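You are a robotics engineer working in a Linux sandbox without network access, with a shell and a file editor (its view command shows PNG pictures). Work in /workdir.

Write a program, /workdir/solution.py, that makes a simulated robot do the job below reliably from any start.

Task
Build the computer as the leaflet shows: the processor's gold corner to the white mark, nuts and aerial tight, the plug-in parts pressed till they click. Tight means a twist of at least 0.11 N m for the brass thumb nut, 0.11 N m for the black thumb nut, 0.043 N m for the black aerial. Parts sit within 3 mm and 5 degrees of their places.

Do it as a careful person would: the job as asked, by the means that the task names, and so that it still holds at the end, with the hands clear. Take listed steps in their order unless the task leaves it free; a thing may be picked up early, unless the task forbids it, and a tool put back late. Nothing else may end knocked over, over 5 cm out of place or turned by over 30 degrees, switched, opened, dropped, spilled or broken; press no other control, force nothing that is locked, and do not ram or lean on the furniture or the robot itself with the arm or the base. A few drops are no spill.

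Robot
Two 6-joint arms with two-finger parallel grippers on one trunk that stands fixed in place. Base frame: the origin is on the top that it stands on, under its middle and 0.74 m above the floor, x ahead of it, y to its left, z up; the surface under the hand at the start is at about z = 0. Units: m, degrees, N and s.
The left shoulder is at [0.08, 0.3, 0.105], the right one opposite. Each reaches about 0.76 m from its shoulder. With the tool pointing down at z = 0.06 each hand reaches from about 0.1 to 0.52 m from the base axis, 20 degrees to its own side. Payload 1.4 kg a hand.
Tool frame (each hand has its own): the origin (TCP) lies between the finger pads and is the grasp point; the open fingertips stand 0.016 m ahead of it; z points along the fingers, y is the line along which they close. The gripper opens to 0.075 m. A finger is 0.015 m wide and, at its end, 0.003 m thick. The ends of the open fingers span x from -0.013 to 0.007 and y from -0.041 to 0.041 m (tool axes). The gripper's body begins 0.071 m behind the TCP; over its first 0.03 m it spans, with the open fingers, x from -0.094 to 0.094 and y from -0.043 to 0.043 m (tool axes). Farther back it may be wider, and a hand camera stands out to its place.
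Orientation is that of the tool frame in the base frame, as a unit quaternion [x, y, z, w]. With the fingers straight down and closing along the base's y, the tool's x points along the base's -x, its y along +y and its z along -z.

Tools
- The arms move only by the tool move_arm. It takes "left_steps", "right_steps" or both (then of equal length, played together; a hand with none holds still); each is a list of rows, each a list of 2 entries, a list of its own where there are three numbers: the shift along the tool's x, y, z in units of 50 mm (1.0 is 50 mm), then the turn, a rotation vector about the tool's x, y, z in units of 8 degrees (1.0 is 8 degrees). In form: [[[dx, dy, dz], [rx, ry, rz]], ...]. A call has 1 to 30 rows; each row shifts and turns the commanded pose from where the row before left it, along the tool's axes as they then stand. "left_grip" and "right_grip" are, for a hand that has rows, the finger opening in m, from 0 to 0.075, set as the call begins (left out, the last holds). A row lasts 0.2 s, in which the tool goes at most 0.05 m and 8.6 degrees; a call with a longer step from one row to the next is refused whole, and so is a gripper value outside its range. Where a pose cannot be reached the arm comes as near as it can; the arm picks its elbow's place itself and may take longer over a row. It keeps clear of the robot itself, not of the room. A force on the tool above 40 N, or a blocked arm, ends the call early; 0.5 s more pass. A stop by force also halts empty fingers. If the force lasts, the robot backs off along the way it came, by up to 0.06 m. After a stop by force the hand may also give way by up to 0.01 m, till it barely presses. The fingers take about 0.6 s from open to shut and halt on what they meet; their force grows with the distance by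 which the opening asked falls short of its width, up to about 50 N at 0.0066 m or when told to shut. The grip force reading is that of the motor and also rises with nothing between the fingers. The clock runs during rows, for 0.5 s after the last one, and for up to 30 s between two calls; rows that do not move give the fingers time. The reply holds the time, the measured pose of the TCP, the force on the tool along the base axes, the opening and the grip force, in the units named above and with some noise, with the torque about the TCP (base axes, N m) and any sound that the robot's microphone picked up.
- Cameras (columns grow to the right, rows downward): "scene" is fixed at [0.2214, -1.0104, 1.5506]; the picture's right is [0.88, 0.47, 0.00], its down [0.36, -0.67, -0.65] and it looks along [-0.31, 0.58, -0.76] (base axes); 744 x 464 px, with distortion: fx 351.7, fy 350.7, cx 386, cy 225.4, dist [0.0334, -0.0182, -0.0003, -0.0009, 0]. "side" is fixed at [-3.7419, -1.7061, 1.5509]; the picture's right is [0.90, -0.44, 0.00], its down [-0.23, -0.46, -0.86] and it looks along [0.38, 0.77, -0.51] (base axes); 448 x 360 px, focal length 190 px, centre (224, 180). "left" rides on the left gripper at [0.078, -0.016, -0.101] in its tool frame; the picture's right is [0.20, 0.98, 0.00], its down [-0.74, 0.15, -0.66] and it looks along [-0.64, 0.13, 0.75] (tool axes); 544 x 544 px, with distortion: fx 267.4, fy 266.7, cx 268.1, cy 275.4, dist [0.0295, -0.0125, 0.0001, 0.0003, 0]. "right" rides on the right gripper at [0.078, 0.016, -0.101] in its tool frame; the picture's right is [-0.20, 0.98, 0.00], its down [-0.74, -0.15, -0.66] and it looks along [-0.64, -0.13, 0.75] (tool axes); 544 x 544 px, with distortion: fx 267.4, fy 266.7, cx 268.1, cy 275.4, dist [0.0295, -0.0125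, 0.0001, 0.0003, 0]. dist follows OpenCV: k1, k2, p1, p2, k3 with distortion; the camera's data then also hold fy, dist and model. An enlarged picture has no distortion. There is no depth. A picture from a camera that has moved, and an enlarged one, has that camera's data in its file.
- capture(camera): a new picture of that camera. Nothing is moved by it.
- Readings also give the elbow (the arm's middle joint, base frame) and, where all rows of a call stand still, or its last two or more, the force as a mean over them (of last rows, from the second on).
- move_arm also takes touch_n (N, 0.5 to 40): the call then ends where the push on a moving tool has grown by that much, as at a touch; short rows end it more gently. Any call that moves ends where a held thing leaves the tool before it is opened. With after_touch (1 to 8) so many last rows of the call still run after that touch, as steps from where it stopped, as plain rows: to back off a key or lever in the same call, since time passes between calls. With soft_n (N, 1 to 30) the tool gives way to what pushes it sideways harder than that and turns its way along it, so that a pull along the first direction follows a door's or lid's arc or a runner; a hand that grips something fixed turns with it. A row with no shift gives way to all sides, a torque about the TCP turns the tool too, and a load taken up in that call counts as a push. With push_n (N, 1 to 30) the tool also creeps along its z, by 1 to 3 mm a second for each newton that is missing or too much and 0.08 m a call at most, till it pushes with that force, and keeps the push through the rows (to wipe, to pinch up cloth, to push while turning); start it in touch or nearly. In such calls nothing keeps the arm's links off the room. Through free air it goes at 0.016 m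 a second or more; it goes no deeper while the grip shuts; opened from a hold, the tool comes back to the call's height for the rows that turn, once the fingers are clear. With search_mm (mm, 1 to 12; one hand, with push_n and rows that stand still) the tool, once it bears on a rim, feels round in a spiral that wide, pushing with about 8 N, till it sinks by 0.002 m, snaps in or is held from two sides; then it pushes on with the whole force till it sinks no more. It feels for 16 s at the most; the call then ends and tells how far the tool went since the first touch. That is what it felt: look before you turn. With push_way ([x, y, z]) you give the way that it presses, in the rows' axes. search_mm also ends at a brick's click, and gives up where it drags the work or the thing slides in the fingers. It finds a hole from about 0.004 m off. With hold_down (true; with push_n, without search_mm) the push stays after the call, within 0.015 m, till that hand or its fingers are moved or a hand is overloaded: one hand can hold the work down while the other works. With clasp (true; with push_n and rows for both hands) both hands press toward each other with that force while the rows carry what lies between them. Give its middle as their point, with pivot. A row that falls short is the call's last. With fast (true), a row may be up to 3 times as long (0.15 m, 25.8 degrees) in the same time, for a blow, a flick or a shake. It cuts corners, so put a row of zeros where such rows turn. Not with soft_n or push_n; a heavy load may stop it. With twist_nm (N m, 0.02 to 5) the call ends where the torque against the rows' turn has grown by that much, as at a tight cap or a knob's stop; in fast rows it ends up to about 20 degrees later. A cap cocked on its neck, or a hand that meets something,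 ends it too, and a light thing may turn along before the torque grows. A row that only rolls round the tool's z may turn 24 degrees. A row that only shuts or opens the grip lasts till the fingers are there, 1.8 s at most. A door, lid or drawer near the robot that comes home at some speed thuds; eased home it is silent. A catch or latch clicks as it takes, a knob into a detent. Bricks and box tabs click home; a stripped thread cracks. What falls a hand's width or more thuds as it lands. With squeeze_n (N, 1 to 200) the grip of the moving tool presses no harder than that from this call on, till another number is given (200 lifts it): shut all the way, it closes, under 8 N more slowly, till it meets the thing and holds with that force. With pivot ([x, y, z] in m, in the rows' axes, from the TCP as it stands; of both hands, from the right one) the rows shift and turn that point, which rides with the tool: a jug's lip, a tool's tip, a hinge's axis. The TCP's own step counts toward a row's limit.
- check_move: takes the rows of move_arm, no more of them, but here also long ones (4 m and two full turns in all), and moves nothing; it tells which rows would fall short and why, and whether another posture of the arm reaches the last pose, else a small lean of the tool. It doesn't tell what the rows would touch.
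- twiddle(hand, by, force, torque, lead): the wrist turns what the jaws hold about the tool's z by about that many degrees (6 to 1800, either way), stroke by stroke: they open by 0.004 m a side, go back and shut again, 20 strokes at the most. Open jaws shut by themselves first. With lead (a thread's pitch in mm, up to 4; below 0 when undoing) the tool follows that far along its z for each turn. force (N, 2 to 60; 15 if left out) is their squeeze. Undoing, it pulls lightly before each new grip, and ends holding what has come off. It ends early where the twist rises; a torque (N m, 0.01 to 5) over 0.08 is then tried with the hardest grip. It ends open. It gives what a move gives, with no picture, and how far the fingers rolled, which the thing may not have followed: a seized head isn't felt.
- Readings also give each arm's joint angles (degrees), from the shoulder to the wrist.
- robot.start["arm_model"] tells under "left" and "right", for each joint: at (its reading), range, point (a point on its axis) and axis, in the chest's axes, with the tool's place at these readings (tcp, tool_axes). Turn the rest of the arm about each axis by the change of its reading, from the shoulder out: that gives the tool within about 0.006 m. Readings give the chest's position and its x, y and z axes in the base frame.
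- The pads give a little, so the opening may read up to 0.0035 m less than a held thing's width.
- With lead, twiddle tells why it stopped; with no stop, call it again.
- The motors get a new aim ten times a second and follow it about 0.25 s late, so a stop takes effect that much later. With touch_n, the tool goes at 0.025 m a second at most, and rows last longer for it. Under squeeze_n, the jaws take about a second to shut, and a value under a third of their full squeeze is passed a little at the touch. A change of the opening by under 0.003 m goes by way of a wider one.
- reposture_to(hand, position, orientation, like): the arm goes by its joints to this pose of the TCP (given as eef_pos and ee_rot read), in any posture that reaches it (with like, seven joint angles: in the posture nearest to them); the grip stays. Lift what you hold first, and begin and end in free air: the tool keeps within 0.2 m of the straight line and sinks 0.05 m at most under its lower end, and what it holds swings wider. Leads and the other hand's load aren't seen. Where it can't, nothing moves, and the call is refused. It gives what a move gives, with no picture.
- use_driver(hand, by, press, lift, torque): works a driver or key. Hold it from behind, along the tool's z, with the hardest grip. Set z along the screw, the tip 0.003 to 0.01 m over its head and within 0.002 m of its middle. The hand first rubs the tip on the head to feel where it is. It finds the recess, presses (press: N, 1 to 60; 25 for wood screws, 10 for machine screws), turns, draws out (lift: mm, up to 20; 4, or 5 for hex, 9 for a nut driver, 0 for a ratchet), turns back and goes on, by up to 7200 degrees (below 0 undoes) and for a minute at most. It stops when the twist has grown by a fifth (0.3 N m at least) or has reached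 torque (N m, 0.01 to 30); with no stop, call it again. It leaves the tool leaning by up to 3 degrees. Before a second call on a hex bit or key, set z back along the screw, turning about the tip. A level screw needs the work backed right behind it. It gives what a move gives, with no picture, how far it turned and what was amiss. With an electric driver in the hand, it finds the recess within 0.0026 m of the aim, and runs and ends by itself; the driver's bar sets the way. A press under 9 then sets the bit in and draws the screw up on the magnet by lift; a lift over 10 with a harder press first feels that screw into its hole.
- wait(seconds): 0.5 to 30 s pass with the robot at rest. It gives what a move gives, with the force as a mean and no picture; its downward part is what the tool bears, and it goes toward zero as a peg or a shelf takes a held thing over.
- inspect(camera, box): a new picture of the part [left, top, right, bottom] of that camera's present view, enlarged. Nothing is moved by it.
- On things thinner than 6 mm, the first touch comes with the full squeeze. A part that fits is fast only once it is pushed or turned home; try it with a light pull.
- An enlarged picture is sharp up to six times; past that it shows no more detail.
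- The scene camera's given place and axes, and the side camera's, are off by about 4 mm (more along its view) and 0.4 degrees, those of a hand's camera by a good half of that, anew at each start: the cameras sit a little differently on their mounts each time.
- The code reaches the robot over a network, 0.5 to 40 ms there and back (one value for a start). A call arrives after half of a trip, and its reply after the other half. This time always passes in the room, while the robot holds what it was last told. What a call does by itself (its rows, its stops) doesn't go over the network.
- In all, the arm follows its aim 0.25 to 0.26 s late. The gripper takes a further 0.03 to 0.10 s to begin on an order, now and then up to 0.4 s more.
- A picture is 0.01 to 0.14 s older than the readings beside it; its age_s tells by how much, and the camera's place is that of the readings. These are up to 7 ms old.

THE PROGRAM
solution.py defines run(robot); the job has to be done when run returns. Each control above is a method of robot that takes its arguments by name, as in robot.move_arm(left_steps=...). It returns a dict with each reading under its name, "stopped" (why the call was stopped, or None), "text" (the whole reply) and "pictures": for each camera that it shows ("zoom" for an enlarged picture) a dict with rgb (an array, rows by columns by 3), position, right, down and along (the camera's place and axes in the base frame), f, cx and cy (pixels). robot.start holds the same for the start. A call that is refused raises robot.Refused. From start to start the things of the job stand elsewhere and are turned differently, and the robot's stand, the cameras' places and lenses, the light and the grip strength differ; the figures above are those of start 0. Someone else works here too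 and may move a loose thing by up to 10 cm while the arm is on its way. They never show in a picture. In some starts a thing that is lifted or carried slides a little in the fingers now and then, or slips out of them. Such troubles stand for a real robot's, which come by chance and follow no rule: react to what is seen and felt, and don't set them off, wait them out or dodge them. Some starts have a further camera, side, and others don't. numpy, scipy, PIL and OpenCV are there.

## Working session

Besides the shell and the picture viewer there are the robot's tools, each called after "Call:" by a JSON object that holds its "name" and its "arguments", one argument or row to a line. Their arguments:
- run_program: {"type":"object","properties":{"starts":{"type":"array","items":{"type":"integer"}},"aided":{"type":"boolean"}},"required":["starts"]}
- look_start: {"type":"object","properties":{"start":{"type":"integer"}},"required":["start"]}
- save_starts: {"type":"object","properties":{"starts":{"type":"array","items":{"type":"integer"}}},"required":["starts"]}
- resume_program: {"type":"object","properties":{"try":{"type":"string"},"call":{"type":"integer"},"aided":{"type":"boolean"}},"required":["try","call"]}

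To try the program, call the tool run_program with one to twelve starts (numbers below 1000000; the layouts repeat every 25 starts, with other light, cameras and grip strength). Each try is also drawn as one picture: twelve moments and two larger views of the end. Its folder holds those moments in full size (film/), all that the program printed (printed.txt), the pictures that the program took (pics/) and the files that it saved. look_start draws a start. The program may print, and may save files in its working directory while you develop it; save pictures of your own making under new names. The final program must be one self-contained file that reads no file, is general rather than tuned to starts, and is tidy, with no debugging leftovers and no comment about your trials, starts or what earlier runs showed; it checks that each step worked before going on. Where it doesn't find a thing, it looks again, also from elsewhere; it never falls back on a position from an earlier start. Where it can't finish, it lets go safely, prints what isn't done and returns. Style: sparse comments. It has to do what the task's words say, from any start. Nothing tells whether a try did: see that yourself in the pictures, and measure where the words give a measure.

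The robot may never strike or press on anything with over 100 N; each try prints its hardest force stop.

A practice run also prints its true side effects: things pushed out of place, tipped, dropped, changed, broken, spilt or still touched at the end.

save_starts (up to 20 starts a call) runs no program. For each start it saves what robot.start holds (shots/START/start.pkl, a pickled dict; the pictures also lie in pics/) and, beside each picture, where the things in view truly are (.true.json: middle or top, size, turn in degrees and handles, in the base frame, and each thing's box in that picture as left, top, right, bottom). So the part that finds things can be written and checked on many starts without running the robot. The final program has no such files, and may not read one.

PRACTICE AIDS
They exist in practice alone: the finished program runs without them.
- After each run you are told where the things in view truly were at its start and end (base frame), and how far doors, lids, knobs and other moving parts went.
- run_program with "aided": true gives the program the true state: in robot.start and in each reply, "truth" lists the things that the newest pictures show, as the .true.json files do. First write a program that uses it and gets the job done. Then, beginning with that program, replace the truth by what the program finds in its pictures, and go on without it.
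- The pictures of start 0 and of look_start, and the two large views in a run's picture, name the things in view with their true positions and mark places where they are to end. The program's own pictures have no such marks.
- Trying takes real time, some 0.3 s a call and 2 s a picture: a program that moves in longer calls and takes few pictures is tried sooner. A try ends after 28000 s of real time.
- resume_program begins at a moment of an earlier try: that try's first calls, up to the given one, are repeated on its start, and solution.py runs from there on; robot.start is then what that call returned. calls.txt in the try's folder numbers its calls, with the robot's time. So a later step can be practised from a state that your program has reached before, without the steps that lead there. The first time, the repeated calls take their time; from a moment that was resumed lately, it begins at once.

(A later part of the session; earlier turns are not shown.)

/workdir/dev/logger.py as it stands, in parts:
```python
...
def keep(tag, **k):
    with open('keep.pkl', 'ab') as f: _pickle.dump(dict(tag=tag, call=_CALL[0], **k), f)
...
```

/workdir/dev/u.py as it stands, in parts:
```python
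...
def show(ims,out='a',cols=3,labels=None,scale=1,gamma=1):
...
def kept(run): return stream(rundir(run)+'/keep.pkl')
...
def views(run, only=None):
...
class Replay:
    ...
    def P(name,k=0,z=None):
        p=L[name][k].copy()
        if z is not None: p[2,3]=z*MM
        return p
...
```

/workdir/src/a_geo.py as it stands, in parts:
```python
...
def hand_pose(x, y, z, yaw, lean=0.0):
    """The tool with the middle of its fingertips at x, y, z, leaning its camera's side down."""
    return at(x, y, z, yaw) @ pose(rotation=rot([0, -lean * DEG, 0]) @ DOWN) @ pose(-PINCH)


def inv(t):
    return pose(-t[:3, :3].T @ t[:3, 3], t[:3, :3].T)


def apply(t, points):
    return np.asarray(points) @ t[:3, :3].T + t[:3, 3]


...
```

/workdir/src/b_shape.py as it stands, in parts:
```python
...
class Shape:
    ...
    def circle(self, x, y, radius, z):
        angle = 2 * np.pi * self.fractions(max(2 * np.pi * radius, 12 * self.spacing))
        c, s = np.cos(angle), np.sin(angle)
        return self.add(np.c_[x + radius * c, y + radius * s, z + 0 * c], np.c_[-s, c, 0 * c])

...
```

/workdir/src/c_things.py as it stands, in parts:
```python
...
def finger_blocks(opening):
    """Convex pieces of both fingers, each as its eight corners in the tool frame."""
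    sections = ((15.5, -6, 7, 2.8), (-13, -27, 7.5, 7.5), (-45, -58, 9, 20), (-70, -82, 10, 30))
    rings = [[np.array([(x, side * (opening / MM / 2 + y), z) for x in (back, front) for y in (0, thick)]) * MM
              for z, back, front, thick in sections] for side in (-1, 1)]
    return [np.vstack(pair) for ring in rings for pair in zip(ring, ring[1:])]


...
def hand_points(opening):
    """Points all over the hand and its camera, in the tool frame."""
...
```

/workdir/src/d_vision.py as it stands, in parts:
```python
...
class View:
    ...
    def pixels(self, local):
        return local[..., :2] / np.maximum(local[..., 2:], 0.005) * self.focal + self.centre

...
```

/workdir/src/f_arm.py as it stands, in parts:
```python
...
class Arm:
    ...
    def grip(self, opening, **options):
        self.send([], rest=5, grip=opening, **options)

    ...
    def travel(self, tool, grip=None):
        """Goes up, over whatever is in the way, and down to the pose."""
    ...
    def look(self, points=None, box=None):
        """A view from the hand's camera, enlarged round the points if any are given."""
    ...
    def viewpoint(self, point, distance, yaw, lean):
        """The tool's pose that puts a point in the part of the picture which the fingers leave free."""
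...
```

```bash
cd /workdir && cat src/c_things.py src/j_job.py; cat dev/x_fetch.py; dev/lg runs/028_start9 | cut -c1-220 | head -40; dev/lg runs/028_start11 | cut -c1-220 | head -50
```

```text
# ---------------------------------------------------------------- the things

def finger_shape(opening):
    """The outline of the fingers as their own camera sees it, in the tool frame."""
    shape = Shape(1.5)
    for side in (-1, 1):
        for chain in (((6.8, 2.67, 15.25), (7.33, 7.32, -13), (8.4, 19.44, -45)),
                      ((6.8, 0.25, 15.25), (-5.96, 0.25, 14.9), (-26.74, 0.25, -13), (-43.1, 1.73, -30))):
            corners = [(x, side * (opening / MM / 2 + y), z) for x, y, z in chain]
            for a, b in zip(corners, corners[1:]):
                shape.line(a, b)
    return shape


def finger_blocks(opening):
    """Convex pieces of both fingers, each as its eight corners in the tool frame."""
    sections = ((15.5, -6, 7, 2.8), (-13, -27, 7.5, 7.5), (-45, -58, 9, 20), (-70, -82, 10, 30))
    rings = [[np.array([(x, side * (opening / MM / 2 + y), z) for x in (back, front) for y in (0, thick)]) * MM
              for z, back, front, thick in sections] for side in (-1, 1)]
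    return [np.vstack(pair) for ring in rings for pair in zip(ring, ring[1:])]


@functools.lru_cache
def hand_points(opening):
    """Points all over the hand and its camera, in the tool frame."""
    def fill(corners, counts):
        weights = [np.c_[1 - part, part] for part in map(lambda n: np.linspace(0, 1, n), counts)]
        return np.einsum("ai,bj,ck,ijkd->abcd", *weights, corners.reshape(2, 2, 2, 3)).reshape(-1, 3)

    points = [fill(block, (10, 7, 2)) for block in finger_blocks(opening)]
    for xs, ys, zs in (((-45, 12), (-45, 45), (-71, -100)), ((-110, -45), (-30, 30), (-71, -130)),
                       ((72, 100), (-30, 30), (-97, -125))):
        points.append(fill(np.array([(x, y, z) for x in xs for y in ys for z in zs]) * MM, (7, 9, 3)))
    return np.vstack(points)


ROUND = 15
BOARD_HOLES = ((-77, 77), (77, -77), (77, 77), (-60, -77))
RED, ORANGE, GOLD = ((-12, 0.55, 0), (13, 1, 9)), ((12, 0.6, 0), (29, 1, 9)), ((36, 0.5, 0), (75, 1, 9))
SLATE, TEAL = ((-30, 0, 0), (330, 0.3, 0.8)), ((170, 0.5, 0), (195, 1, 9))
GREEN, GREY, BLACK = ((95, 0.3, 0), (165, 1, 9)), ((-30, 0, 0), (330, 0.14, 9)), ((-30, 0, 0), (330, 0.45, 0.55))


def fixture_shape():
    """The robot's own pole and the feet of its arms."""
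    shape = Shape(20).rod(0, 0, 52, 0, 500)
    for y in (-300, 300):
        shape.rod(60, y, 45, 0, 145).box(60, y, 72, 200, 0, 20)
    return shape


def rest_shape():
    """What the main board lies on, in the board's frame."""
    return Shape(3).box(0, 0, 140, 140, -23.6, -17.6).box(0, -45, 140, 10, -17.6, -2).box(0, 45, 140, 10, -17.6, -2)


def block_shape():
    """What the processor lies on, in the processor's frame."""
    return Shape(3).box(0, 0, 56, 56, -16, -2)


def frame_shape():
    shape = Shape(3).rect(0, 0, 199.5, 299.5, -0.4).solid(0, 0, 199, 299, -8, -0.6).painted("plain", 0, 50, 100, 100, 0)
    for x in (-80, -42):
        shape.well(x, -98, 13.1, 73.5, 1.5, 0, 23.7)
    shape.well(42, -98, 98.2, 58.2, 1.9, 0, 11.5)
    shape.spacing = 1.5
    for (x, y), top in zip(BOARD_HOLES, (23, 23, 15, 15)):
        shape.flanks(x, y + 55, 4.2, 4.2, 0, 9.5).flanks(x, y + 55, 1.95, 1.95, 10, top)
    return shape


def board_shape():
    shape = Shape(2.5).rect(0, 0, 170, 170, 0).solid(0, 0, 170, 170, -1.6, 0).tinted(GREEN)
    for x, y in BOARD_HOLES:
        shape.circle(x, y, 2.65, 0)
    for x, y, dx, dy in ((-40, 71, 12, 12), (-18, 71, 14, 8), (-50, -12, 10, 10), (30, -12, 16, 8), (0, -73, 40, 8)):
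        shape.rect(x, y, dx + 0.5, dy + 0.5, 0.6)
    shape.loop([(-34.1, 62.3, 0), (-19.7, 62.3, 0), (-34.1, 47.9, 0)])
    shape.box(0, 28, 43.7, 43.7, 0, 5.4).rect(0, 28, 32.3, 32.3, 5.5).painted("warm", 0, 28, 26, 26, 5.5)
    for x in (-43, 43):
        shape.rod(x, 28, 3.4, 0, 36.8).flanks(x, 28, 1.85, 1.85, 37, 52)
    for y in (-30, -55):
        shape.box(4, y, 139.7, 8.4, 0, 6)
    shape.box(-76, 8, 8.3, 46.8, 0, 9).box(72, 16, 23.4, 61.7, 0, 23.5).box(72, 30, 11.3, 18.7, 23.5, 32.8)
    for k in range(5):
        shape.circle(4 + 9 * k, 74.1, 2.75, 7.6)
    return shape.flanks(72, -2, 2.85, 2.85, 28, 34)


def processor_shape():
    shape = Shape(1.2).rect(0, 0, 38, 38, 0.1).solid(0, 0, 38, 38, 0, 0.1).rect(0, 0, 35.7, 35.7, 3.3).solid(0, 0, 35.7, 35.7, 0, 3.3)
    shape.spacing = 0.6
    shape.tinted(GREY, GREEN).loop([(-2.9, 17.65, 3.8), (-17.65, 2.9, 3.8), (-17.65, 17.65, 3.8)])
    return shape.painted("warm", -13.5, 13.5, 5, 5, 4).painted("plain", 5, -5, 20, 20, 4)


def sink_shape():
    shape = Shape(1.5, 180).box(0, 0, 56, 56, 3.4, 32).solid(0, 0, 40, 40, 0, 3).tinted(GREY).painted("plain", 0, 0, 50, 50, 32)
    for x in (-1, 1):
        shape.rect(x * 40.45, 0, 24.9, 21.4, 32).solid(x * 40.45, 0, 24.9, 21.4, 28, 32).circle(x * 43, 0, 2.95, 32)
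        for y in (-1, 1):
            shape.flanks(x * 23.5, y * 23.5, 1.65, 1.65, 33, 38)
    return shape


def fan_shape():
    shape = Shape(1.5, 90).box(0, 0, 55.9, 55.9, 0.4, 15).circle(0, 0, 26.1, 15).circle(0, 0, 10.4, 15)
    for x, y, z in itertools.product((-23.4, 23.4), (-23.4, 23.4), (0.4, 15)):
        shape.circle(x, y, 2.1, z)
    return shape.tinted(GREY).painted("plain", 0, 0, 50, 50, 15)


def supply_shape():
    shape = Shape(2).box(0, 0, 94.1, 54.1, 0, 43.8).tinted(BLACK).rect(-26.1, 0, 28.7, 41.8, 45).circle(19.2, 0, 20.6, 45)
    return shape.painted("warm", -26, 0, 22, 34, 45).painted("plain", 20, 0, 40, 40, 45)


def nut_shape(tint):
    shape = Shape(0.8, ROUND).rod(0, 0, 10.6, 5.1, 15).tinted(tint).circle(0, 0, 2.25, 15).rod(0, 0, 6, 0, 5.1).circle(0, 0, 2.25, 0)
    return shape.painted("warm" if tint is GOLD else "dark", 0, 0, 12, 12, 15)


def stand_shape():
    shape = Shape(2.5).rect(0, 0, 169.7, 169.7, 7.3).solid(0, 0, 169.7, 169.7, 0, 7.3).painted("warm", -79, 0, 5, 156, 8)
    for y in (66, 30):
        shape.well(0, y, 134.5, 8.2, 3.75, 8, 26)
    for x in (24, 66):
        shape.well(x, -38, 11.6, 72, 3.7, 8, 24)
    return shape.well(-64, -12, 6.4, 13.8, 3.65, 8, 16).well(-16, -38, 2.8, 42, 3.7, 8, 18.5)


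def memory_shape():
    shape = Shape(2.5, 180).box(0, 0, 126.9, 6.95, 7.5, 34).tinted(RED).box(0, 0, 133, 1.7, 0, 31)
    shape.spacing = 0.25
    for side, (x, z) in itertools.product((-1, 1), ((63.5, 31), (66.5, 31), (66.5, 0))):
        shape.line((side * x, -0.6, z), (side * x, 0.6, z))
    return shape


def disk_shape():
    shape = Shape(2).box(0, 0, 9.6, 70, 0, 100).tinted(GREY, SLATE, TEAL).line((-4.8, -27, 70.7), (-4.8, 27, 70.7))
    return shape.loop([(-4.8, -27, 40.9), (-4.8, 27, 40.9), (-4.8, 27, 90.8), (-4.8, -27, 90.8)])


def card_shape():
    shape = Shape(2).box(0, -1.4, 1.6, 93.1, 11.3, 62).tinted(GREEN).box(0, 0, 1.6, 40, 0, 11.3)
    return shape.box(-4.8, -2.45, 8, 34.3, 28.1, 59.8).box(-7.25, 36, 12.9, 19.8, 23, 39.8).box(-7.25, 36, 12.9, 19.8, 41, 58.7)


def stick_shape():
    return Shape(1, 180).box(0, 0, 7.75, 17.55, 12.1, 51.5).tinted(ORANGE).box(0, 0, 4.5, 12, 0, 12.1)


def aerial_shape():
    shape = Shape(1.5, ROUND).rod(0, 0, 7.2, 0.6, 18.6)
    for k in range(4):
        shape.flanks(0, 0, 6.55 - 0.71 * k, 5.84 - 0.71 * k, 18 + 19.25 * k, 37.25 + 19.25 * k)
    return shape.circle(0, 0, 3, 99).tinted(BLACK)


# ---------------------------------------------------------------- the job

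BOARD = Handling(23.7, (72, 8, 14), (-90,), (0, 6), rise=14, pinches=[(23.7, X, (72, 8, 14))])
NUT = Handling(21, (0, 0, 14.5), (0,), (8, 14, 20, 26, 32), rise=12.7, room=9, turns=6, twist=0.3,
               pinches=[(21, Y, (0, 0, 12))], asides=(-22, 0, 22))
PROCESSOR = Handling(38, (0, 0, 7.7), (0, 180), (0, 4), rise=2.5, tolerance=0.8, pinches=[(38, X, (0, 0, 2)), (38, Y, (0, 0, 2))])
SINK = Handling(56, (0, 0, 23), (0,), (-8, 0, 8, 16), rise=17, room=14, pinches=[(56, Y, (0, 0, 22)), (56, X, (0, 16, 12))])
SUPPLY = Handling(54.5, (0, 0, 34), (0, 180), (-8, 0, 8, 16), rise=9.5, room=14,
                  pinches=[(54.5, Y, (0, 0, 22)), (54.5, Y, (0, 0, 34)), (44.5, Z, (0, 0, 22))])
FAN = Handling(55.7, (0, 0, 10.5), (0,), (0, 8), rise=7.5, clicks=True, pinches=[(55.7, Y, (0, 0, 7.5))])
MEMORY = Handling(6.2, (0, 0, 29), (0,), (8, 16, 24), rise=6, lift=26, clicks=True,
                  stowed=[(0, 0), *itertools.product((-45, 0, 45), (-90, 90))],
                  pinches=[(6.2, Y, (0, 0, 24)), (6.2, Y, (40, 0, 24)), (33.6, Z, (0, 0, 16.8)), (33.6, Z, (50, 0, 16.8))])
DISK = Handling(70, (0, 0, 70), (0,), (20, 27, 34), rise=22.3, lift=24, clicks=True, stowed=[(0, 0)],
                pinches=[(70, Y, (0, 0, z)) for z in (30, 50, 70)] + [(9.6, X, (0, y, z)) for y in (-20, 20) for z in (50, 80)])
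CARD = Handling(9.7, (-4.05, 0, 50), (90,), (10, 16, 22, 28), rise=9.15, lift=18, clicks=True, stowed=[(0, 0)],
                pinches=[(9.7, X, (-4.05, -6, 46)), (14.5, X, (-6.45, 36, 45)), (62, Z, (0, 0, 31))])
STICK = Handling(17, (0, 0, 42), (0,), (30, 36, 42), rise=9.3, lift=16, clicks=True, stowed=[(0, 0)],
                 pinches=[(17.5, Y, (0, 0, 28)), (17.5, Y, (0, 0, 40)), (7.75, X, (0, 0, 38))])
AERIAL = Handling(9.4, (0, 0, 72), (0,), (26, 32, 38, 44), rise=11, lift=16, turns=3, squeeze=30, twist=0.09,
                  pinches=[(9.4, Y, (0, 0, 72)), (11, Y, (0, 0, 45))])


class Job(Screwing):
    def steps(self):
        """The leaflet's steps: a name, the arm, the part, its handling, what it goes onto and its seats there."""
        left, right, frame, board, brass, black = self.left, self.right, self.frame, self.board, self.brass, self.black
        return [
            ("main board", left, board, BOARD, frame, at(0, 55, 11.6)),
            ("brass nut A", right, brass[0], NUT, board, at(-77, 77)),
            ("brass nut B", right, brass[1], NUT, board, at(77, -77)),
            ("processor", left, self.processor, PROCESSOR, board, at(0, 28, 5.3)),
            ("heat sink", left, self.sink, SINK, board, at(0, 28, 9.3)),
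            # The first nut is left slack till the second is on, so that the heat sink is drawn down level.
            ("far black nut", right, black[0], NUT, board, at(43, 28, 41.3), 240),
            ("near black nut", right, black[1], NUT, board, at(-43, 28, 41.3)),
            ("tightening the far black nut", right, black[0], NUT, board, at(43, 28, 41.3)),
            ("power supply", right, self.supply, SUPPLY, frame, at(42, -98, 1)),
            ("fan", left, self.fan, FAN, board, at(0, 28, 41.3)),
            ("first memory stick", right, self.memory[0], MEMORY, board, at(4, -30)),
            ("second memory stick", right, self.memory[1], MEMORY, board, at(4, -55)),
            ("first disk", right, self.disks[0], DISK, frame, at(-42, -98, 1)),
            ("second disk", right, self.disks[1], DISK, frame, at(-80, -98, 1)),
            ("network card", right, self.card, CARD, board, at(-76, 8)),
            ("boot stick", right, self.stick, STICK, board, at(72, 30, 23.5)),
            ("aerial", right, self.aerial, AERIAL, board, at(72, -2, 28)),
        ]

    def perform(self, arm, part, handling, *where):
        for last in (False, False, True):
            try:
                return (self.screw if handling.turns else self.mount)(arm, part, handling, *where)
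            except Exception as trouble:
                note("RETRY", str(trouble), "" if isinstance(trouble, Trouble) else _tb.format_exc())
                self.let_go(arm, part, handling)
                if last:
                    raise
                print(f"Trying again, as {trouble}.")

    def park(self):
        for arm in (self.left, self.right):
                arm.park()


def run(robot):
    job = Job(robot)
    undone = [name for name, *_ in job.steps()]
    try:
        job.survey()
        for name, *step in job.steps():
            note("=====", name, _TIME[0])
            job.perform(*step)
            undone.remove(name)
    except Exception as trouble:
        note("STOPPED", _tb.format_exc())
        print(f"Stopped, as {trouble}. Not done: {', '.join(undone)}.")
    else:
        print("The computer is built.")
    job.park()


def x_fetch(job):
    def perform2(arm, part, handling, base, seat, *a):
        if arm.radius(part.place[:3, 3]) > 128: return
        job.board.put(job.frame.place @ at(0, 55, 11.6))
        try:
            job.pick(arm, part, dataclasses.replace(handling, leans=(8,)), base.place @ at(77, -77))
            job.lay(arm, part, handling, job.origin)
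        except Trouble as t:
            note('FAILED', str(t)); print('FAILED', t); job.let_go(arm, part, handling)
    job.perform = perform2sed: can't read /workdir/runs/runs/028_start9/log.txt: No such file or directory
sed: can't read /workdir/runs/runs/028_start11/log.txt: No such file or directory
```

```bash
cd /workdir && cat dev/lg; dev/lg 028_start9 | cut -c1-200 | head -40; grep -n "" runs/028_start11/log.txt | cut -c1-170 | sed -n 1,60p; ls runs/028_start9 runs/028_start9/film
```

```text
#!/bin/bash
# lg RUN [from-pattern] : log without settle lines
sed -n "/===== ${2:-}/,\$p" /workdir/runs/$1/log.txt | grep -v '  settle' | awk '{k=$1 $2; if (($2=="held"||$2=="base") && seen[k]++) next; print}' | cut -c1-${W:-220}
[72] ===== brass nut B 80.9
[78] choose brass nut (3.2 7.3 6.4 1.8) (0 22 14.5 0 39 0) (-13 18 130 73 89 2) (184.9 -516.4 0 0 0 -165) 675 4
[81] spot brass nut 0.9 0.86 (1.11 -1.31 1.66 0 0.01 -0.01)
[92] shut 26.0 (0.22 0.13 0.78 0.22 0.39 0.21)
[92] FAILED the fingers missed the brass nut
[97] ===== end 138.5
1:[72] found main board 0.71 (418.15 273.54 23.37 -0.01 -0.01 -11.97)
2:[72] found parts stand 0.51 (421.37 -252.81 -0.29 -0.02 -0.03 -0.4)
3:[72] found power supply 0.8 (267.38 -234.83 -0.99 0.12 0.19 108.78)
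4:[72] found heat sink 0.7 (145.75 199.9 -2.36 -0.07 -0.2 -86.74)
5:[72] found fan 0.73 (251.63 362.24 0.07 -0.04 -0.07 92.93)
6:[72] found processor 0.69 (353.81 461.02 15.63 -0.21 0 114.14)
7:[72] found brass nut 0.73 (194.09 -367.79 -0.31 -0.01 -0.02 0)
8:[72] found brass nut 0.72 (129.79 -324.7 -0.11 -0.12 0.01 0)
9:[72] found black nut 0.82 (256.31 -359.42 -1.29 -0.01 -0.01 0)
10:[72] found black nut 0.78 (253.38 -357.21 -0.02 -0.04 0.06 0)
11:[72] ===== brass nut B 81.8
12:[78] choose brass nut (4.4 7.3 6.4 1.6) (0 22 14.5 0 39 0) (-30 16 133 71 81 13) (185 -516.5 0 0 0 -165) 675 4
13:[81] spot brass nut 0.96 0.93 (-2.21 0.69 3.27 -0.01 0.01 -0.04)
14:[83]   settle 0 (-0.55 1.91 -0.51) (0.08 -0.1 -0.02) (-0.7 0.3 1.1)
15:[84]   settle 0 (-0.23 0.53 -0.3) (0.05 -0.08 -0.12) (0.5 0.4 0.9)
16:[85]   settle 0 (0.41 0.52 8.68) (0.73 0.03 0.15) (-0.2 -2.9 7.5)
17:[86]   settle 0 (0.09 0.37 11.18) (1.1 -0.01 0.16) (-0.7 -1.7 12.4)
18:[87]   settle 0 (0.15 0.7 11.49) (1.32 0.13 0.25) (-1.3 -1.2 13.4)
19:[88]   settle 0 (0.26 1.05 11.5) (1.46 0.11 -0.06) (-0.8 -3 14.8)
20:[89]   settle 0 (0.09 1.03 11.19) (1.38 -0.09 -0.08) (0.6 -2.6 14.3)
21:[90]   settle 0 (0.33 1.72 10.39) (1.2 -0.14 -0.17) (0.6 -3.7 16.6)
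22:[91]   settle 0 (0.35 1.61 10.19) (1.11 -0.26 -0.24) (0.6 -1.7 18.5)
23:[92]   settle 0 (0.71 1.43 10.2) (1.25 -0.04 -0.15) (-1.2 -1.9 20.8)
24:[93]   settle 0 (0.05 1.3 9.59) (1.14 -0.27 -0.14) (1.7 -2.4 20.1)
25:[93] FAILED something is in the way at the brass nut
26:[98] ===== end 135.1
runs/028_start9:
calls.pkl
calls.txt
film
film.png
keep.pkl
log.txt
pics
printed.txt
solution.py

runs/028_start9/film:
00_0s.png
01_11s.png
02_17s.png
03_31s.png
04_46s.png
05_51s.png
06_66s.png
07_71s.png
08_111s.png
09_124s.png
10_131s.png
11_139s.png
```

```bash
cd /workdir && grep -n "" runs/028_start9/log.txt | cut -c1-170 | sed -n 7,30p; ls runs/028_start11/pics | tail -5; ls runs/028_start9/pics | tail; sed -n 1,80p dev/u.py | grep -n "^def"
```

```text
7:[72] found brass nut 0.98 (133.32 -337.12 1.17 -0.02 0.02 0)
8:[72] found brass nut 0.75 (358.01 -419.55 0.14 -0.01 -0.03 0)
9:[72] found black nut 0.84 (229.25 -379.96 -0.87 0 0.03 0)
10:[72] found black nut 0.83 (240.74 -318.43 -0.91 0 -0.01 0)
11:[72] ===== brass nut B 80.9
12:[78] choose brass nut (3.2 7.3 6.4 1.8) (0 22 14.5 0 39 0) (-13 18 130 73 89 2) (184.9 -516.4 0 0 0 -165) 675 4
13:[81] spot brass nut 0.9 0.86 (1.11 -1.31 1.66 0 0.01 -0.01)
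14:[83]   settle 0 (0.7 0.89 -1.15) (0.1 0.16 -0.13) (0.5 0.6 0.6)
15:[84]   settle 0 (0.51 0.59 0.15) (0.1 0.16 -0.13) (-0.2 1.4 1.9)
16:[85]   settle 0 (-0.78 -0.97 0.77) (-0.3 0.47 0.37) (-0.2 0.6 2.8)
17:[86]   settle 0 (-0.98 -1.06 3.26) (-0.23 0.46 0.23) (-0.4 -0.6 3.3)
18:[87]   settle 0 (-0.15 -0.55 -1.22) (-0.19 0.46 0.34) (0.7 -0.2 1.3)
19:[89]   settle 0 (0.29 0.69 -1.32) (-0.2 0.35 -0.03) (-0.4 -0.1 1.1)
20:[91]   settle 0 (0.48 0.6 -0.62) (-0.13 0.34 -0.17) (-0.4 0.5 1.4)
21:[92] shut 26.0 (0.22 0.13 0.78 0.22 0.39 0.21)
22:[92] FAILED the fingers missed the brass nut
23:[97] ===== end 138.5
078_right.png
081_right.json
081_right.png
094_zoom.json
094_zoom.png
070_right.json
070_right.png
074_right.json
074_right.png
078_right.json
078_right.png
081_right.json
081_right.png
094_zoom.json
094_zoom.png
2:def load(run):
7:def show(ims,out='a',cols=3,labels=None,scale=1,gamma=1):
20:def camT(c): return pose(c['position'],Rotation.from_matrix(np.array([c['right'],c['down'],c['along']]).T).as_matrix())
21:def V(e): return View(e['cam'],camT(e['cam']))
22:def draw(v,items,k=1,gamma=.8,crop=None):
29:def rectify(v,place,z,x0,x1,y0,y1,k=6,grid=10,axes='xy',gamma=.7):
40:def truth(e,name,n=0):
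43:def tw(t): return np.r_[t[:3]/MM,t[3:]/DEG].round(2)
44:def tri(obs):
49:def visible(v,shape,place,others=()):
56:def bundle(make,par,groups,fixed=(),reaches=(2,1.2,.8,.5,.3,0,0),sig=2.0,arg=False,quiet=False):
```

View /workdir/runs/028_start11/film.png

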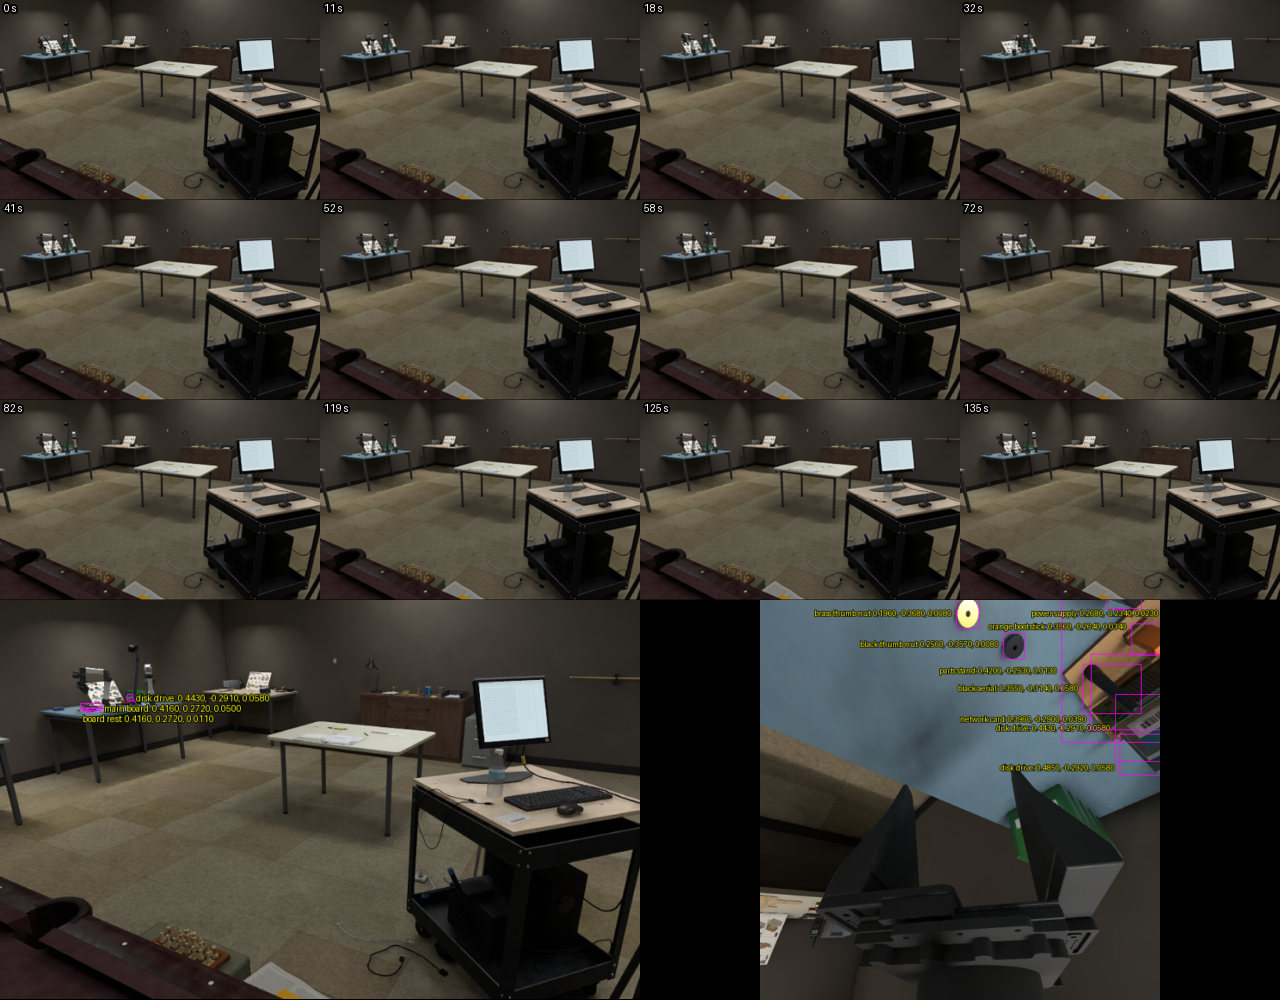

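```bash
cd /workdir && ./py <<'E'
from PIL import Image
ims=[np.array(Image.open(f'/workdir/runs/028_start{s}/pics/{n}.png').convert('RGB').resize((544,544))) for s in (9,11) for n in ('081_right','094_zoom')]
show(ims,cols=2)
E
grep -n "def hand_pose" -A8 src/a_geo.py; grep -n "PINCH\b.*=\|FINGERTIP.*=" src/*.py | head -3; sed -n '/^def jobat/,/^def /p' dev/u.py
```

```text
47:def hand_pose(x, y, z, yaw, lean=0.0):
48-    """The tool with the middle of its fingertips at x, y, z, leaning its camera's side down."""
49-    return at(x, y, z, yaw) @ pose(rotation=rot([0, -lean * DEG, 0]) @ DOWN) @ pose(-PINCH)
50-
51-
52-def inv(t):
53-    return pose(-t[:3, :3].T @ t[:3, 3], t[:3, :3].T)
54-
55-
src/a_geo.py:15:PINCH = np.array([0.0, 0.0, 0.008])
src/a_geo.py:16:FINGERTIP = np.array([[-0.006, 0.0, 0.0155], [0.007, 0.0, 0.0155]])
src/g_scene2.py:177:                note("choose", part.name, np.array([costs[s] for s in steps]).round(1), tp(grip.tool @ pose(PINCH) @ inv(pose(rotation=DOWN))), (arm.solve(places[step] @ grip.tool) / DEG).round(), *([tp(places[steps[1]])] if len(steps) > 2 else []), int((stages > 0).sum()), int((stages > 1).sum()))
def jobat(run,call):
    """the job's state at the last view before a call"""
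    k=[k for k in kept(run) if k['tag']=='after' and k['call']<=call][-1]; job=Job(FakeRobot())
    job.things+=[Thing('support',(rest_shape() if p[2,3]>.02 else block_shape())) for n,p,h in k['things'][len(job.things):]]
    for t,(n,p,h) in zip(job.things,k['things']): t.put(p)
    return job
```

View /workdir/tmp/a.png

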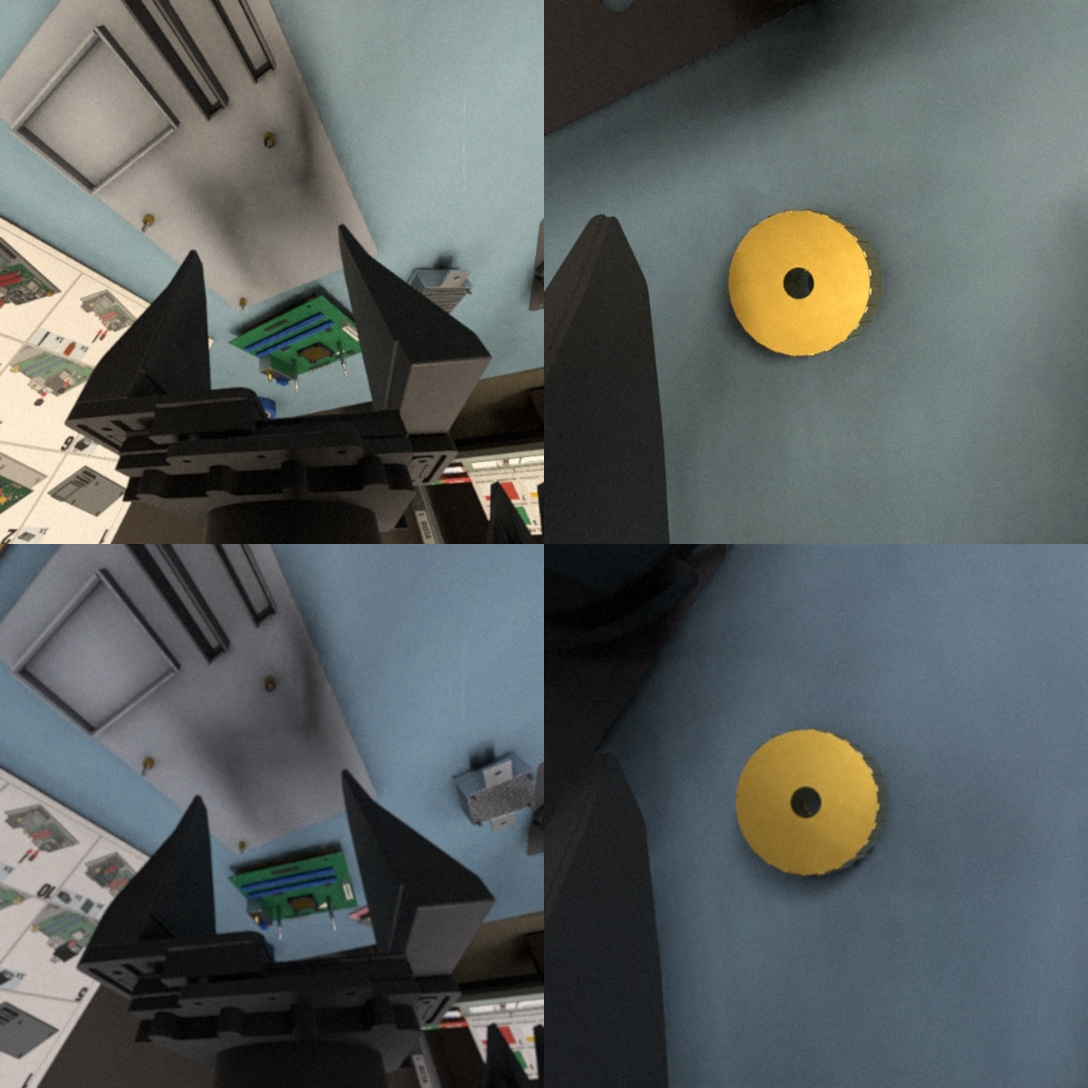

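```bash
cd /workdir && cat dev/build.py | head -60; cat dev/x_self.py | head -20; grep -n "def keep\|def note\|def truth" -A6 dev/logger.py | head -50; sed -n '/^def views/,/^def /p;/^def aviews/,/^def /p;/^def overlay/,/^def /p' dev/u.py
```

```text
"""build.py [--from RUN:stepname] [--x file] step step ..."""
import sys,glob,pickle,base64,copy
a=sys.argv[1:]; state=None; extra=''
def stream(path):
    out=[]
    with open(path,'rb') as f:
        while True:
            try: out.append(pickle.load(f))
            except EOFError: return out
while a and a[0].startswith('--'):
    if a[0]=='--x': extra=open(a[1]).read()
    else:
        run,name=a[1].split(':'); d=sorted(glob.glob(f'/workdir/runs/{run}'))[-1]
        state=[k for k in stream(d+'/keep.pkl') if k['tag']=='state' and k['name'].startswith(name)][0]['state']
        st=stream(d+'/calls.pkl')[0][3]
        if st['t']>0:
            line=[l for l in open(d+'/solution.py') if l.startswith('_STATE =')][0]; st=pickle.loads(base64.b64decode(line.split("'")[1]))['start']
        state['start']=st; print('resume',d.split('/')[-1],'call',state['call'])
    a=a[2:]
s=''.join(open(f).read() for f in sorted(glob.glob('/workdir/src/[a-y]_*.py')))+open('/workdir/dev/logger.py').read()+extra
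if a and '=' in a[0]:
    a={(tuple(pickle.load(open(f'/workdir/shots/{n}/start.pkl','rb'))['pictures']['scene']['position'])[0] if n else None):x.split('=')[1].split(',') for x in a for n in x.split('=')[0].split(',')}
    a={(round(float(k),4) if k else k):v for k,v in a.items()}
s+=f"\n_ONLY = {a!r}\n_STATE = "+(f"_pickle.loads(_b64.b64decode({base64.b64encode(pickle.dumps(state)).decode()!r}))" if state else 'None')+'\n'
open('/workdir/solution.py','w').write(s); compile(s,'s','exec')


def x_self(job):
    import re
    arm = job.right; R = job.right.robot._r
    def margin(x, y, twist, lean, aside, z):
        p = np.array([x, y, 0]) * MM; out = np.r_[unit((p - arm.chain.points[0])[:2]), 0]
        T = hand_pose(x, y, z, arm.bearing(p) + twist, lean) @ at(y=aside); ds = [120, 70, 45, *range(30, -21, -2)]
        poses = [arm.chain.forward(arm.command)] + [at(*out * d) @ T for d in ds]
        rows = [[(s[:3] / 0.05).round(6).tolist(), (s[3:] / DEG / 8).round(6).tolist()] for s in map(twist_between, poses, poses[1:])]
        m = re.search(r'row (\d+):', R.check_move(right_steps=rows)['text'])
        return -ds[int(m[1]) - 1] - 1 if m else 21
    for opening in (30, 75):
        arm.grip(opening)
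        note(opening, [margin(114, -368, t, -36, a, 13) for t in range(-30, 76, 15) for a in (-20, 0)])
    for x, y in ((114, -368), (111, -225), (124, -245), (134, -356), (131, -325), (148, -326)):
        for lean in (-24, -30, -36):
            for aside in (-20, 0, 20):
                keep('m', x=x, y=y, lean=lean, aside=aside, m=[[margin(x, y, t, lean, aside, z) for z in (13, 45)] for t in range(-60, 61, 15)])
    raise SystemError
5:def note(*a):
6-    if _LOGF[0] is None: _LOGF[0] = open('log.txt', 'a')
7-    print(f'[{_CALL[0]}]', *['(' + ' '.join(f'{y:g}' for y in np.round(x, 2) + 0.0) + ')' if isinstance(x, np.ndarray) else round(float(x), 2) if isinstance(x, (float, np.floating)) else x for x in a], file=_LOGF[0], flush=True)
8:def keep(tag, **k):
9-    with open('keep.pkl', 'ab') as f: _pickle.dump(dict(tag=tag, call=_CALL[0], **k), f)
10-def tw(t): return np.r_[t[:3] / MM, t[3:] / DEG].round(2)
11-def tp(t): return tw(np.r_[t[:3, 3], rotvec(t)])
12-def _things(arm): return [(t.name, t.place, t.base is arm) for t in arm.things]
13-def _flush():
14-    if _LAST[0]:
--
41:def truth(job, part, tag=''):
42-    c = [t for t in job.left.robot.last.get('truth') or [] if all(w in t['name'] for w in part.name.split())]
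43-    if c:
44-        t = min(c, key=lambda t: np.linalg.norm(t['centre'][:2] - part.place[:2, 3]))
45-        note('TRUE', tag, np.array(t['centre']) / MM, 'yaw', t['yaw'], 'tilt', t.get('tilt'), np.array(t['foot_top_z']) / MM, {k: v for k, v in t.items() if k not in ('name', 'centre', 'yaw', 'tilt', 'foot_top_z', 'box', 'size')} or '')
46-_steps = Job.steps
47-def _steps2(job):
def views(run, only=None):
    d=rundir(run); C={c[0]:c for c in calls(run)}; out=[]
    pics=picmap(run)
    ks=[k for k in kept(run) if k['tag']=='view']; off=0
    for k in ks:
        if only is not None and k['call'] not in only: continue
        o=C[k['call']][3]; p=dict(list(o['pictures'].values())[0]); p['rgb']=cv2.imread(pics[k['call']+off])[...,::-1]
        v=View(p,k['camera']); v.mask_hand(k['mount'],k['opening']); v.__dict__.update({a:b for a,b in k.items() if a!='camera'}); v.truth=o.get('truth'); out.append(v)
    return out
def tp(t): return tw(np.r_[t[:3, 3], rotvec(t)])
def overlay(v,names=None,k=1):
    its=[(SHAPES[n],p) for n,p,h in v.things if p is not None and n in SHAPES and n!='robot' and (names is None or n in names)]
    return draw(v,its,k)[::-1,::-1]
def peek(run,cs=None,last=6,names=None,raw=False,out='a',cols=3,scale=1,gamma=.8):
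def aviews(run,cs):
    vs=views(run,cs); after={k['view']:k for k in kept(run) if k['tag']=='after'}
    for v in vs:
        v.before=v.things; v.camera0=v.camera
        if v.call in after: v.things=after[v.call]['things']; v.camera=after[v.call]['camera']
    return vs
def placeof(v,name,k=None):
```

```bash
cd /workdir && cat > dev/x_hand.py <<'E'


def x_hand(job):
    L, R = job.left, job.right
    for yaw, lean, opening in ((0, 0, 74), (0, 0, 21), (45, 0, 74), (90, 0, 74), (-80, 0, 74), (-80, 0, 21), (0, -25, 74)):
        R.travel(hand_pose(300, -90, 110, yaw, lean), grip=opening)
        R.grip(opening)
        if L.parked: L.travel(L.viewpoint(np.array([.29, -.09, .17]), 260, -80, 60), grip=75)
        v = L.look()
        keep('hand', place=R.place, opening=R.opening, rgb=v.rgb, camera=v.camera)
    raise SystemError
E
python dev/build.py --x dev/x_hand.py x_hand; sed -n 46,75p dev/logger.py
```

```text
_steps = Job.steps
def _steps2(job):
    out = _steps(job)
    only = _ONLY.get(round(float(job.left.robot.start['pictures']['scene']['position'][0]), 4), _ONLY.get(None)) if isinstance(_ONLY, dict) else _ONLY
    for n in only or []:
        if n.startswith('x_'): globals()[n](job)
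    only = [n for n in only or [] if not n.startswith('x_')]
    return [m for n in only for m in out if n.replace('_', ' ') in m[0]] if only else out
Job.steps = _steps2
_run = run
def run(robot):
    t0 = _time.process_time(); p = _Proxy(robot)
    try: _run(p)
    except Exception: note(_tb.format_exc()); print(_tb.format_exc()[-200:])
    note('===== end', _TIME[0]); _flush()
```

Call:
{"name": "run_program", "arguments": {
  "starts": [9],
  "aided": true
}}

```text
start 9: the program ran to its end; ended at 32 s after 28 calls; force stops 0; side effects: none; picture: runs/029_start9/film.png
truly, at the start (base frame, m): main board middle [0.401, 0.262, 0.05], turned -81.0 degrees; heat sink middle [0.212, 0.245, 0.02], turned -33.0 degrees; power supply middle [0.165, -0.131, 0.023], turned 4.0 degrees; memory stick middle [0.428, -0.226, 0.025], turned -95.0 degrees; disk drive middle [0.485, -0.335, 0.058], turned -95.0 degrees; brass thumb nut middle [0.357, -0.419, 0.008], turned -57.0 degrees; memory stick middle [0.425, -0.262, 0.025], turned -95.0 degrees; disk drive middle [0.443, -0.331, 0.058], turned -95.0 degrees; cooling fan middle [0.245, 0.36, 0.008], turned -83.0 degrees; network card middle [0.396, -0.326, 0.039], turned -95.0 degrees; orange boot stick middle [0.358, -0.298, 0.034], turned -95.0 degrees; black aerial middle [0.353, -0.348, 0.058], turned -95.0 degrees; board rest middle [0.401, 0.262, 0.011], turned -81.0 degrees; parts stand middle [0.422, -0.291, 0.013], turned -95.0 degrees; computer frame middle [0.35, 0.0, 0.016], turned -90.0 degrees; masking tape middle [0.66, 0.5, 0.013], turned -90.0 degrees
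truly, at the end (base frame, m): main board middle [0.401, 0.262, 0.05], turned -81.0 degrees; heat sink middle [0.212, 0.245, 0.02], turned -33.0 degrees; power supply middle [0.165, -0.131, 0.023], turned 4.0 degrees; memory stick middle [0.428, -0.226, 0.025], turned -95.0 degrees; disk drive middle [0.485, -0.335, 0.058], turned -95.0 degrees; memory stick middle [0.425, -0.262, 0.025], turned -95.0 degrees; disk drive middle [0.443, -0.331, 0.058], turned -95.0 degrees; cooling fan middle [0.245, 0.36, 0.008], turned -83.0 degrees; network card middle [0.396, -0.326, 0.039], turned -95.0 degrees; orange boot stick middle [0.358, -0.298, 0.034], turned -95.0 degrees; black aerial middle [0.353, -0.348, 0.058], turned -95.0 degrees; board rest middle [0.401, 0.262, 0.011], turned -81.0 degrees; computer frame middle [0.35, 0.0, 0.016], turned -90.0 degrees; parts stand middle [0.422, -0.291, 0.013], turned -95.0 degrees; leaflet middle [0.642, -0.007, 0.133], turned -87.0 degrees; masking tape middle [0.66, 0.5, 0.013], turned -90.0 degrees
ution.py", line 2035, in _steps2
    if n.startswith('x_'): globals()[n](job)
                           ~~~~~~~~~~~~^^^^^
  File "solution.py", line 2055, in x_hand
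    raise SystemError
SystemError
```

```bash
cd /workdir && sed -i 's/^    L, R = job.left, job.right/    L, R = job.left, job.right; job.survey()/' dev/x_hand.py && python dev/build.py --x dev/x_hand.py x_hand
```

```text
(no output)
```

Call:
{"name": "run_program", "arguments": {
  "starts": [9],
  "aided": true
}}

```text
start 9: the program ran to its end; ended at 148 s after 102 calls; force stops 0; side effects: none; picture: runs/030_start9/film.png
truly, at the start (base frame, m): main board middle [0.401, 0.262, 0.05], turned -81.0 degrees; heat sink middle [0.212, 0.245, 0.02], turned -33.0 degrees; power supply middle [0.165, -0.131, 0.023], turned 4.0 degrees; memory stick middle [0.428, -0.226, 0.025], turned -95.0 degrees; disk drive middle [0.485, -0.335, 0.058], turned -95.0 degrees; brass thumb nut middle [0.357, -0.419, 0.008], turned -57.0 degrees; memory stick middle [0.425, -0.262, 0.025], turned -95.0 degrees; disk drive middle [0.443, -0.331, 0.058], turned -95.0 degrees; cooling fan middle [0.245, 0.36, 0.008], turned -83.0 degrees; network card middle [0.396, -0.326, 0.039], turned -95.0 degrees; orange boot stick middle [0.358, -0.298, 0.034], turned -95.0 degrees; black aerial middle [0.353, -0.348, 0.058], turned -95.0 degrees; board rest middle [0.401, 0.262, 0.011], turned -81.0 degrees; parts stand middle [0.422, -0.291, 0.013], turned -95.0 degrees; computer frame middle [0.35, 0.0, 0.016], turned -90.0 degrees; masking tape middle [0.66, 0.5, 0.013], turned -90.0 degrees
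truly, at the end (base frame, m): main board middle [0.401, 0.262, 0.05], turned -81.0 degrees; heat sink middle [0.212, 0.245, 0.02], turned -33.0 degrees; power supply middle [0.165, -0.131, 0.023], turned 4.0 degrees; brass thumb nut middle [0.135, -0.339, 0.008], turned -61.0 degrees; black thumb nut middle [0.24, -0.318, 0.008], turned -87.0 degrees; memory stick middle [0.428, -0.226, 0.025], turned -95.0 degrees; disk drive middle [0.485, -0.335, 0.058], turned -95.0 degrees; brass thumb nut middle [0.357, -0.419, 0.008], turned -57.0 degrees; black thumb nut middle [0.228, -0.379, 0.008], turned -87.0 degrees; memory stick middle [0.425, -0.262, 0.025], turned -95.0 degrees; disk drive middle [0.443, -0.331, 0.058], turned -95.0 degrees; network card middle [0.396, -0.326, 0.039], turned -95.0 degrees; orange boot stick middle [0.358, -0.298, 0.034], turned -95.0 degrees; black aerial middle [0.353, -0.348, 0.058], turned -95.0 degrees; computer frame middle [0.35, 0.0, 0.016], turned -90.0 degrees; parts stand middle [0.422, -0.291, 0.013], turned -95.0 degrees
ution.py", line 2035, in _steps2
    if n.startswith('x_'): globals()[n](job)
                           ~~~~~~~~~~~~^^^^^
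  File "solution.py", line 2055, in x_hand
    raise SystemError
SystemError
```

```bash
cd /workdir && ./py <<'E'
vs=views('030_start9'); hs=[k for k in kept('030_start9') if k['tag']=='hand']
ims=[]
for h in hs:
    v=[v for v in vs if v.call==h['call']][0]
    im=np.clip((v.rgb/255.)**0.55*255,0,255).astype(np.uint8)
    px=v.pixels(apply(h['place'],hand_points(round(h['opening'],3))))
    c=px.mean(0).astype(int); r=130; k=2
    im=cv2.resize(im,None,fx=k,fy=k,interpolation=cv2.INTER_CUBIC)
    for p in px[::1]: cv2.circle(im,tuple(((p+.5)*k).astype(int)),1,(255,0,0),-1) if 0 else None
    for b in finger_blocks(h['opening']):
        q=((v.pixels(apply(h['place'],b))+.5)*k).astype(np.int32); cv2.polylines(im,[cv2.convexHull(q)],True,(255,0,0),1)
    im=np.pad(im,((300,300),(300,300),(0,0)))[300+(c[1]-r)*k:300+(c[1]+r)*k,300+(c[0]-r)*k:300+(c[0]+r)*k]
    ims.append(im[::-1,::-1].copy())
show(ims,cols=3)
E
```

```text
(no output)
```

View /workdir/tmp/a.png

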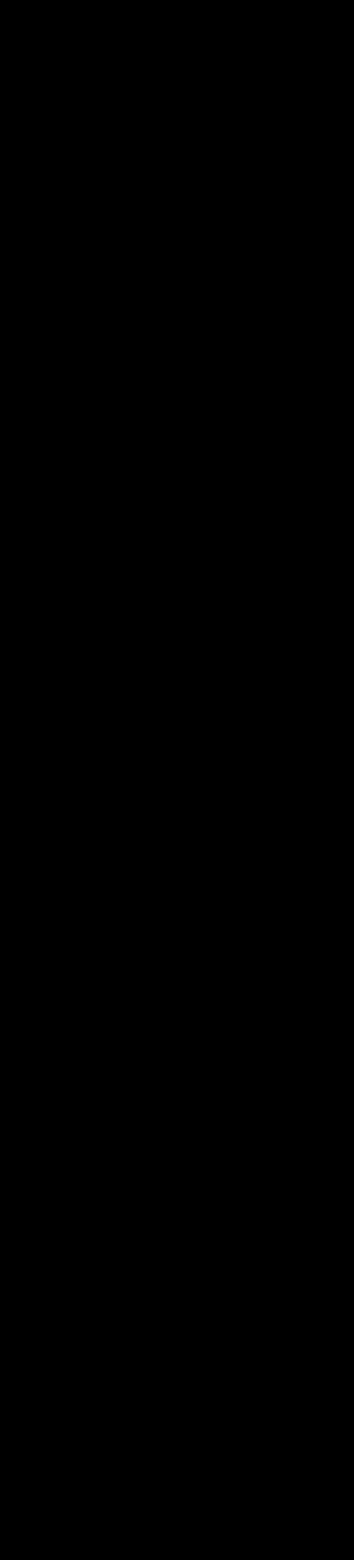

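```bash
cd /workdir && cat > dev/t_hand.py <<'E'
from u import *
vs=views('030_start9'); hs=[k for k in kept('030_start9') if k['tag']=='hand']
ims=[]
for h in hs:
    v=[v for v in vs if v.call==h['call']][0]; P=lambda p: v.pixels(apply(inv(v.camera)@h['place'],p))
    im=np.clip((v.rgb/v.rgb.max())**0.5*255,0,255).astype(np.uint8)
    px=P(hand_points(round(h['opening'],3)))
    c=px.mean(0).astype(int); r=140; k=2
    im=cv2.resize(im,None,fx=k,fy=k,interpolation=cv2.INTER_CUBIC)
    for b in finger_blocks(h['opening']):
        q=((P(b)+.5)*k).astype(np.int32); cv2.polylines(im,[cv2.convexHull(q)],True,(255,0,0),1)
    n=len(finger_blocks(0))*140
    for b in px[n:].reshape(-1,189,2): cv2.polylines(im,[cv2.convexHull(((b+.5)*k).astype(np.int32))],True,(255,255,0),1)
    im=np.pad(im,((300,300),(300,300),(0,0)))[300+(c[1]-r)*k:300+(c[1]+r)*k,300+(c[0]-r)*k:300+(c[0]+r)*k]
    ims.append(im[::-1,::-1].copy())
show(ims[:6],cols=3)
E
cd dev; python t_hand.py
```

```text
(no output)
```

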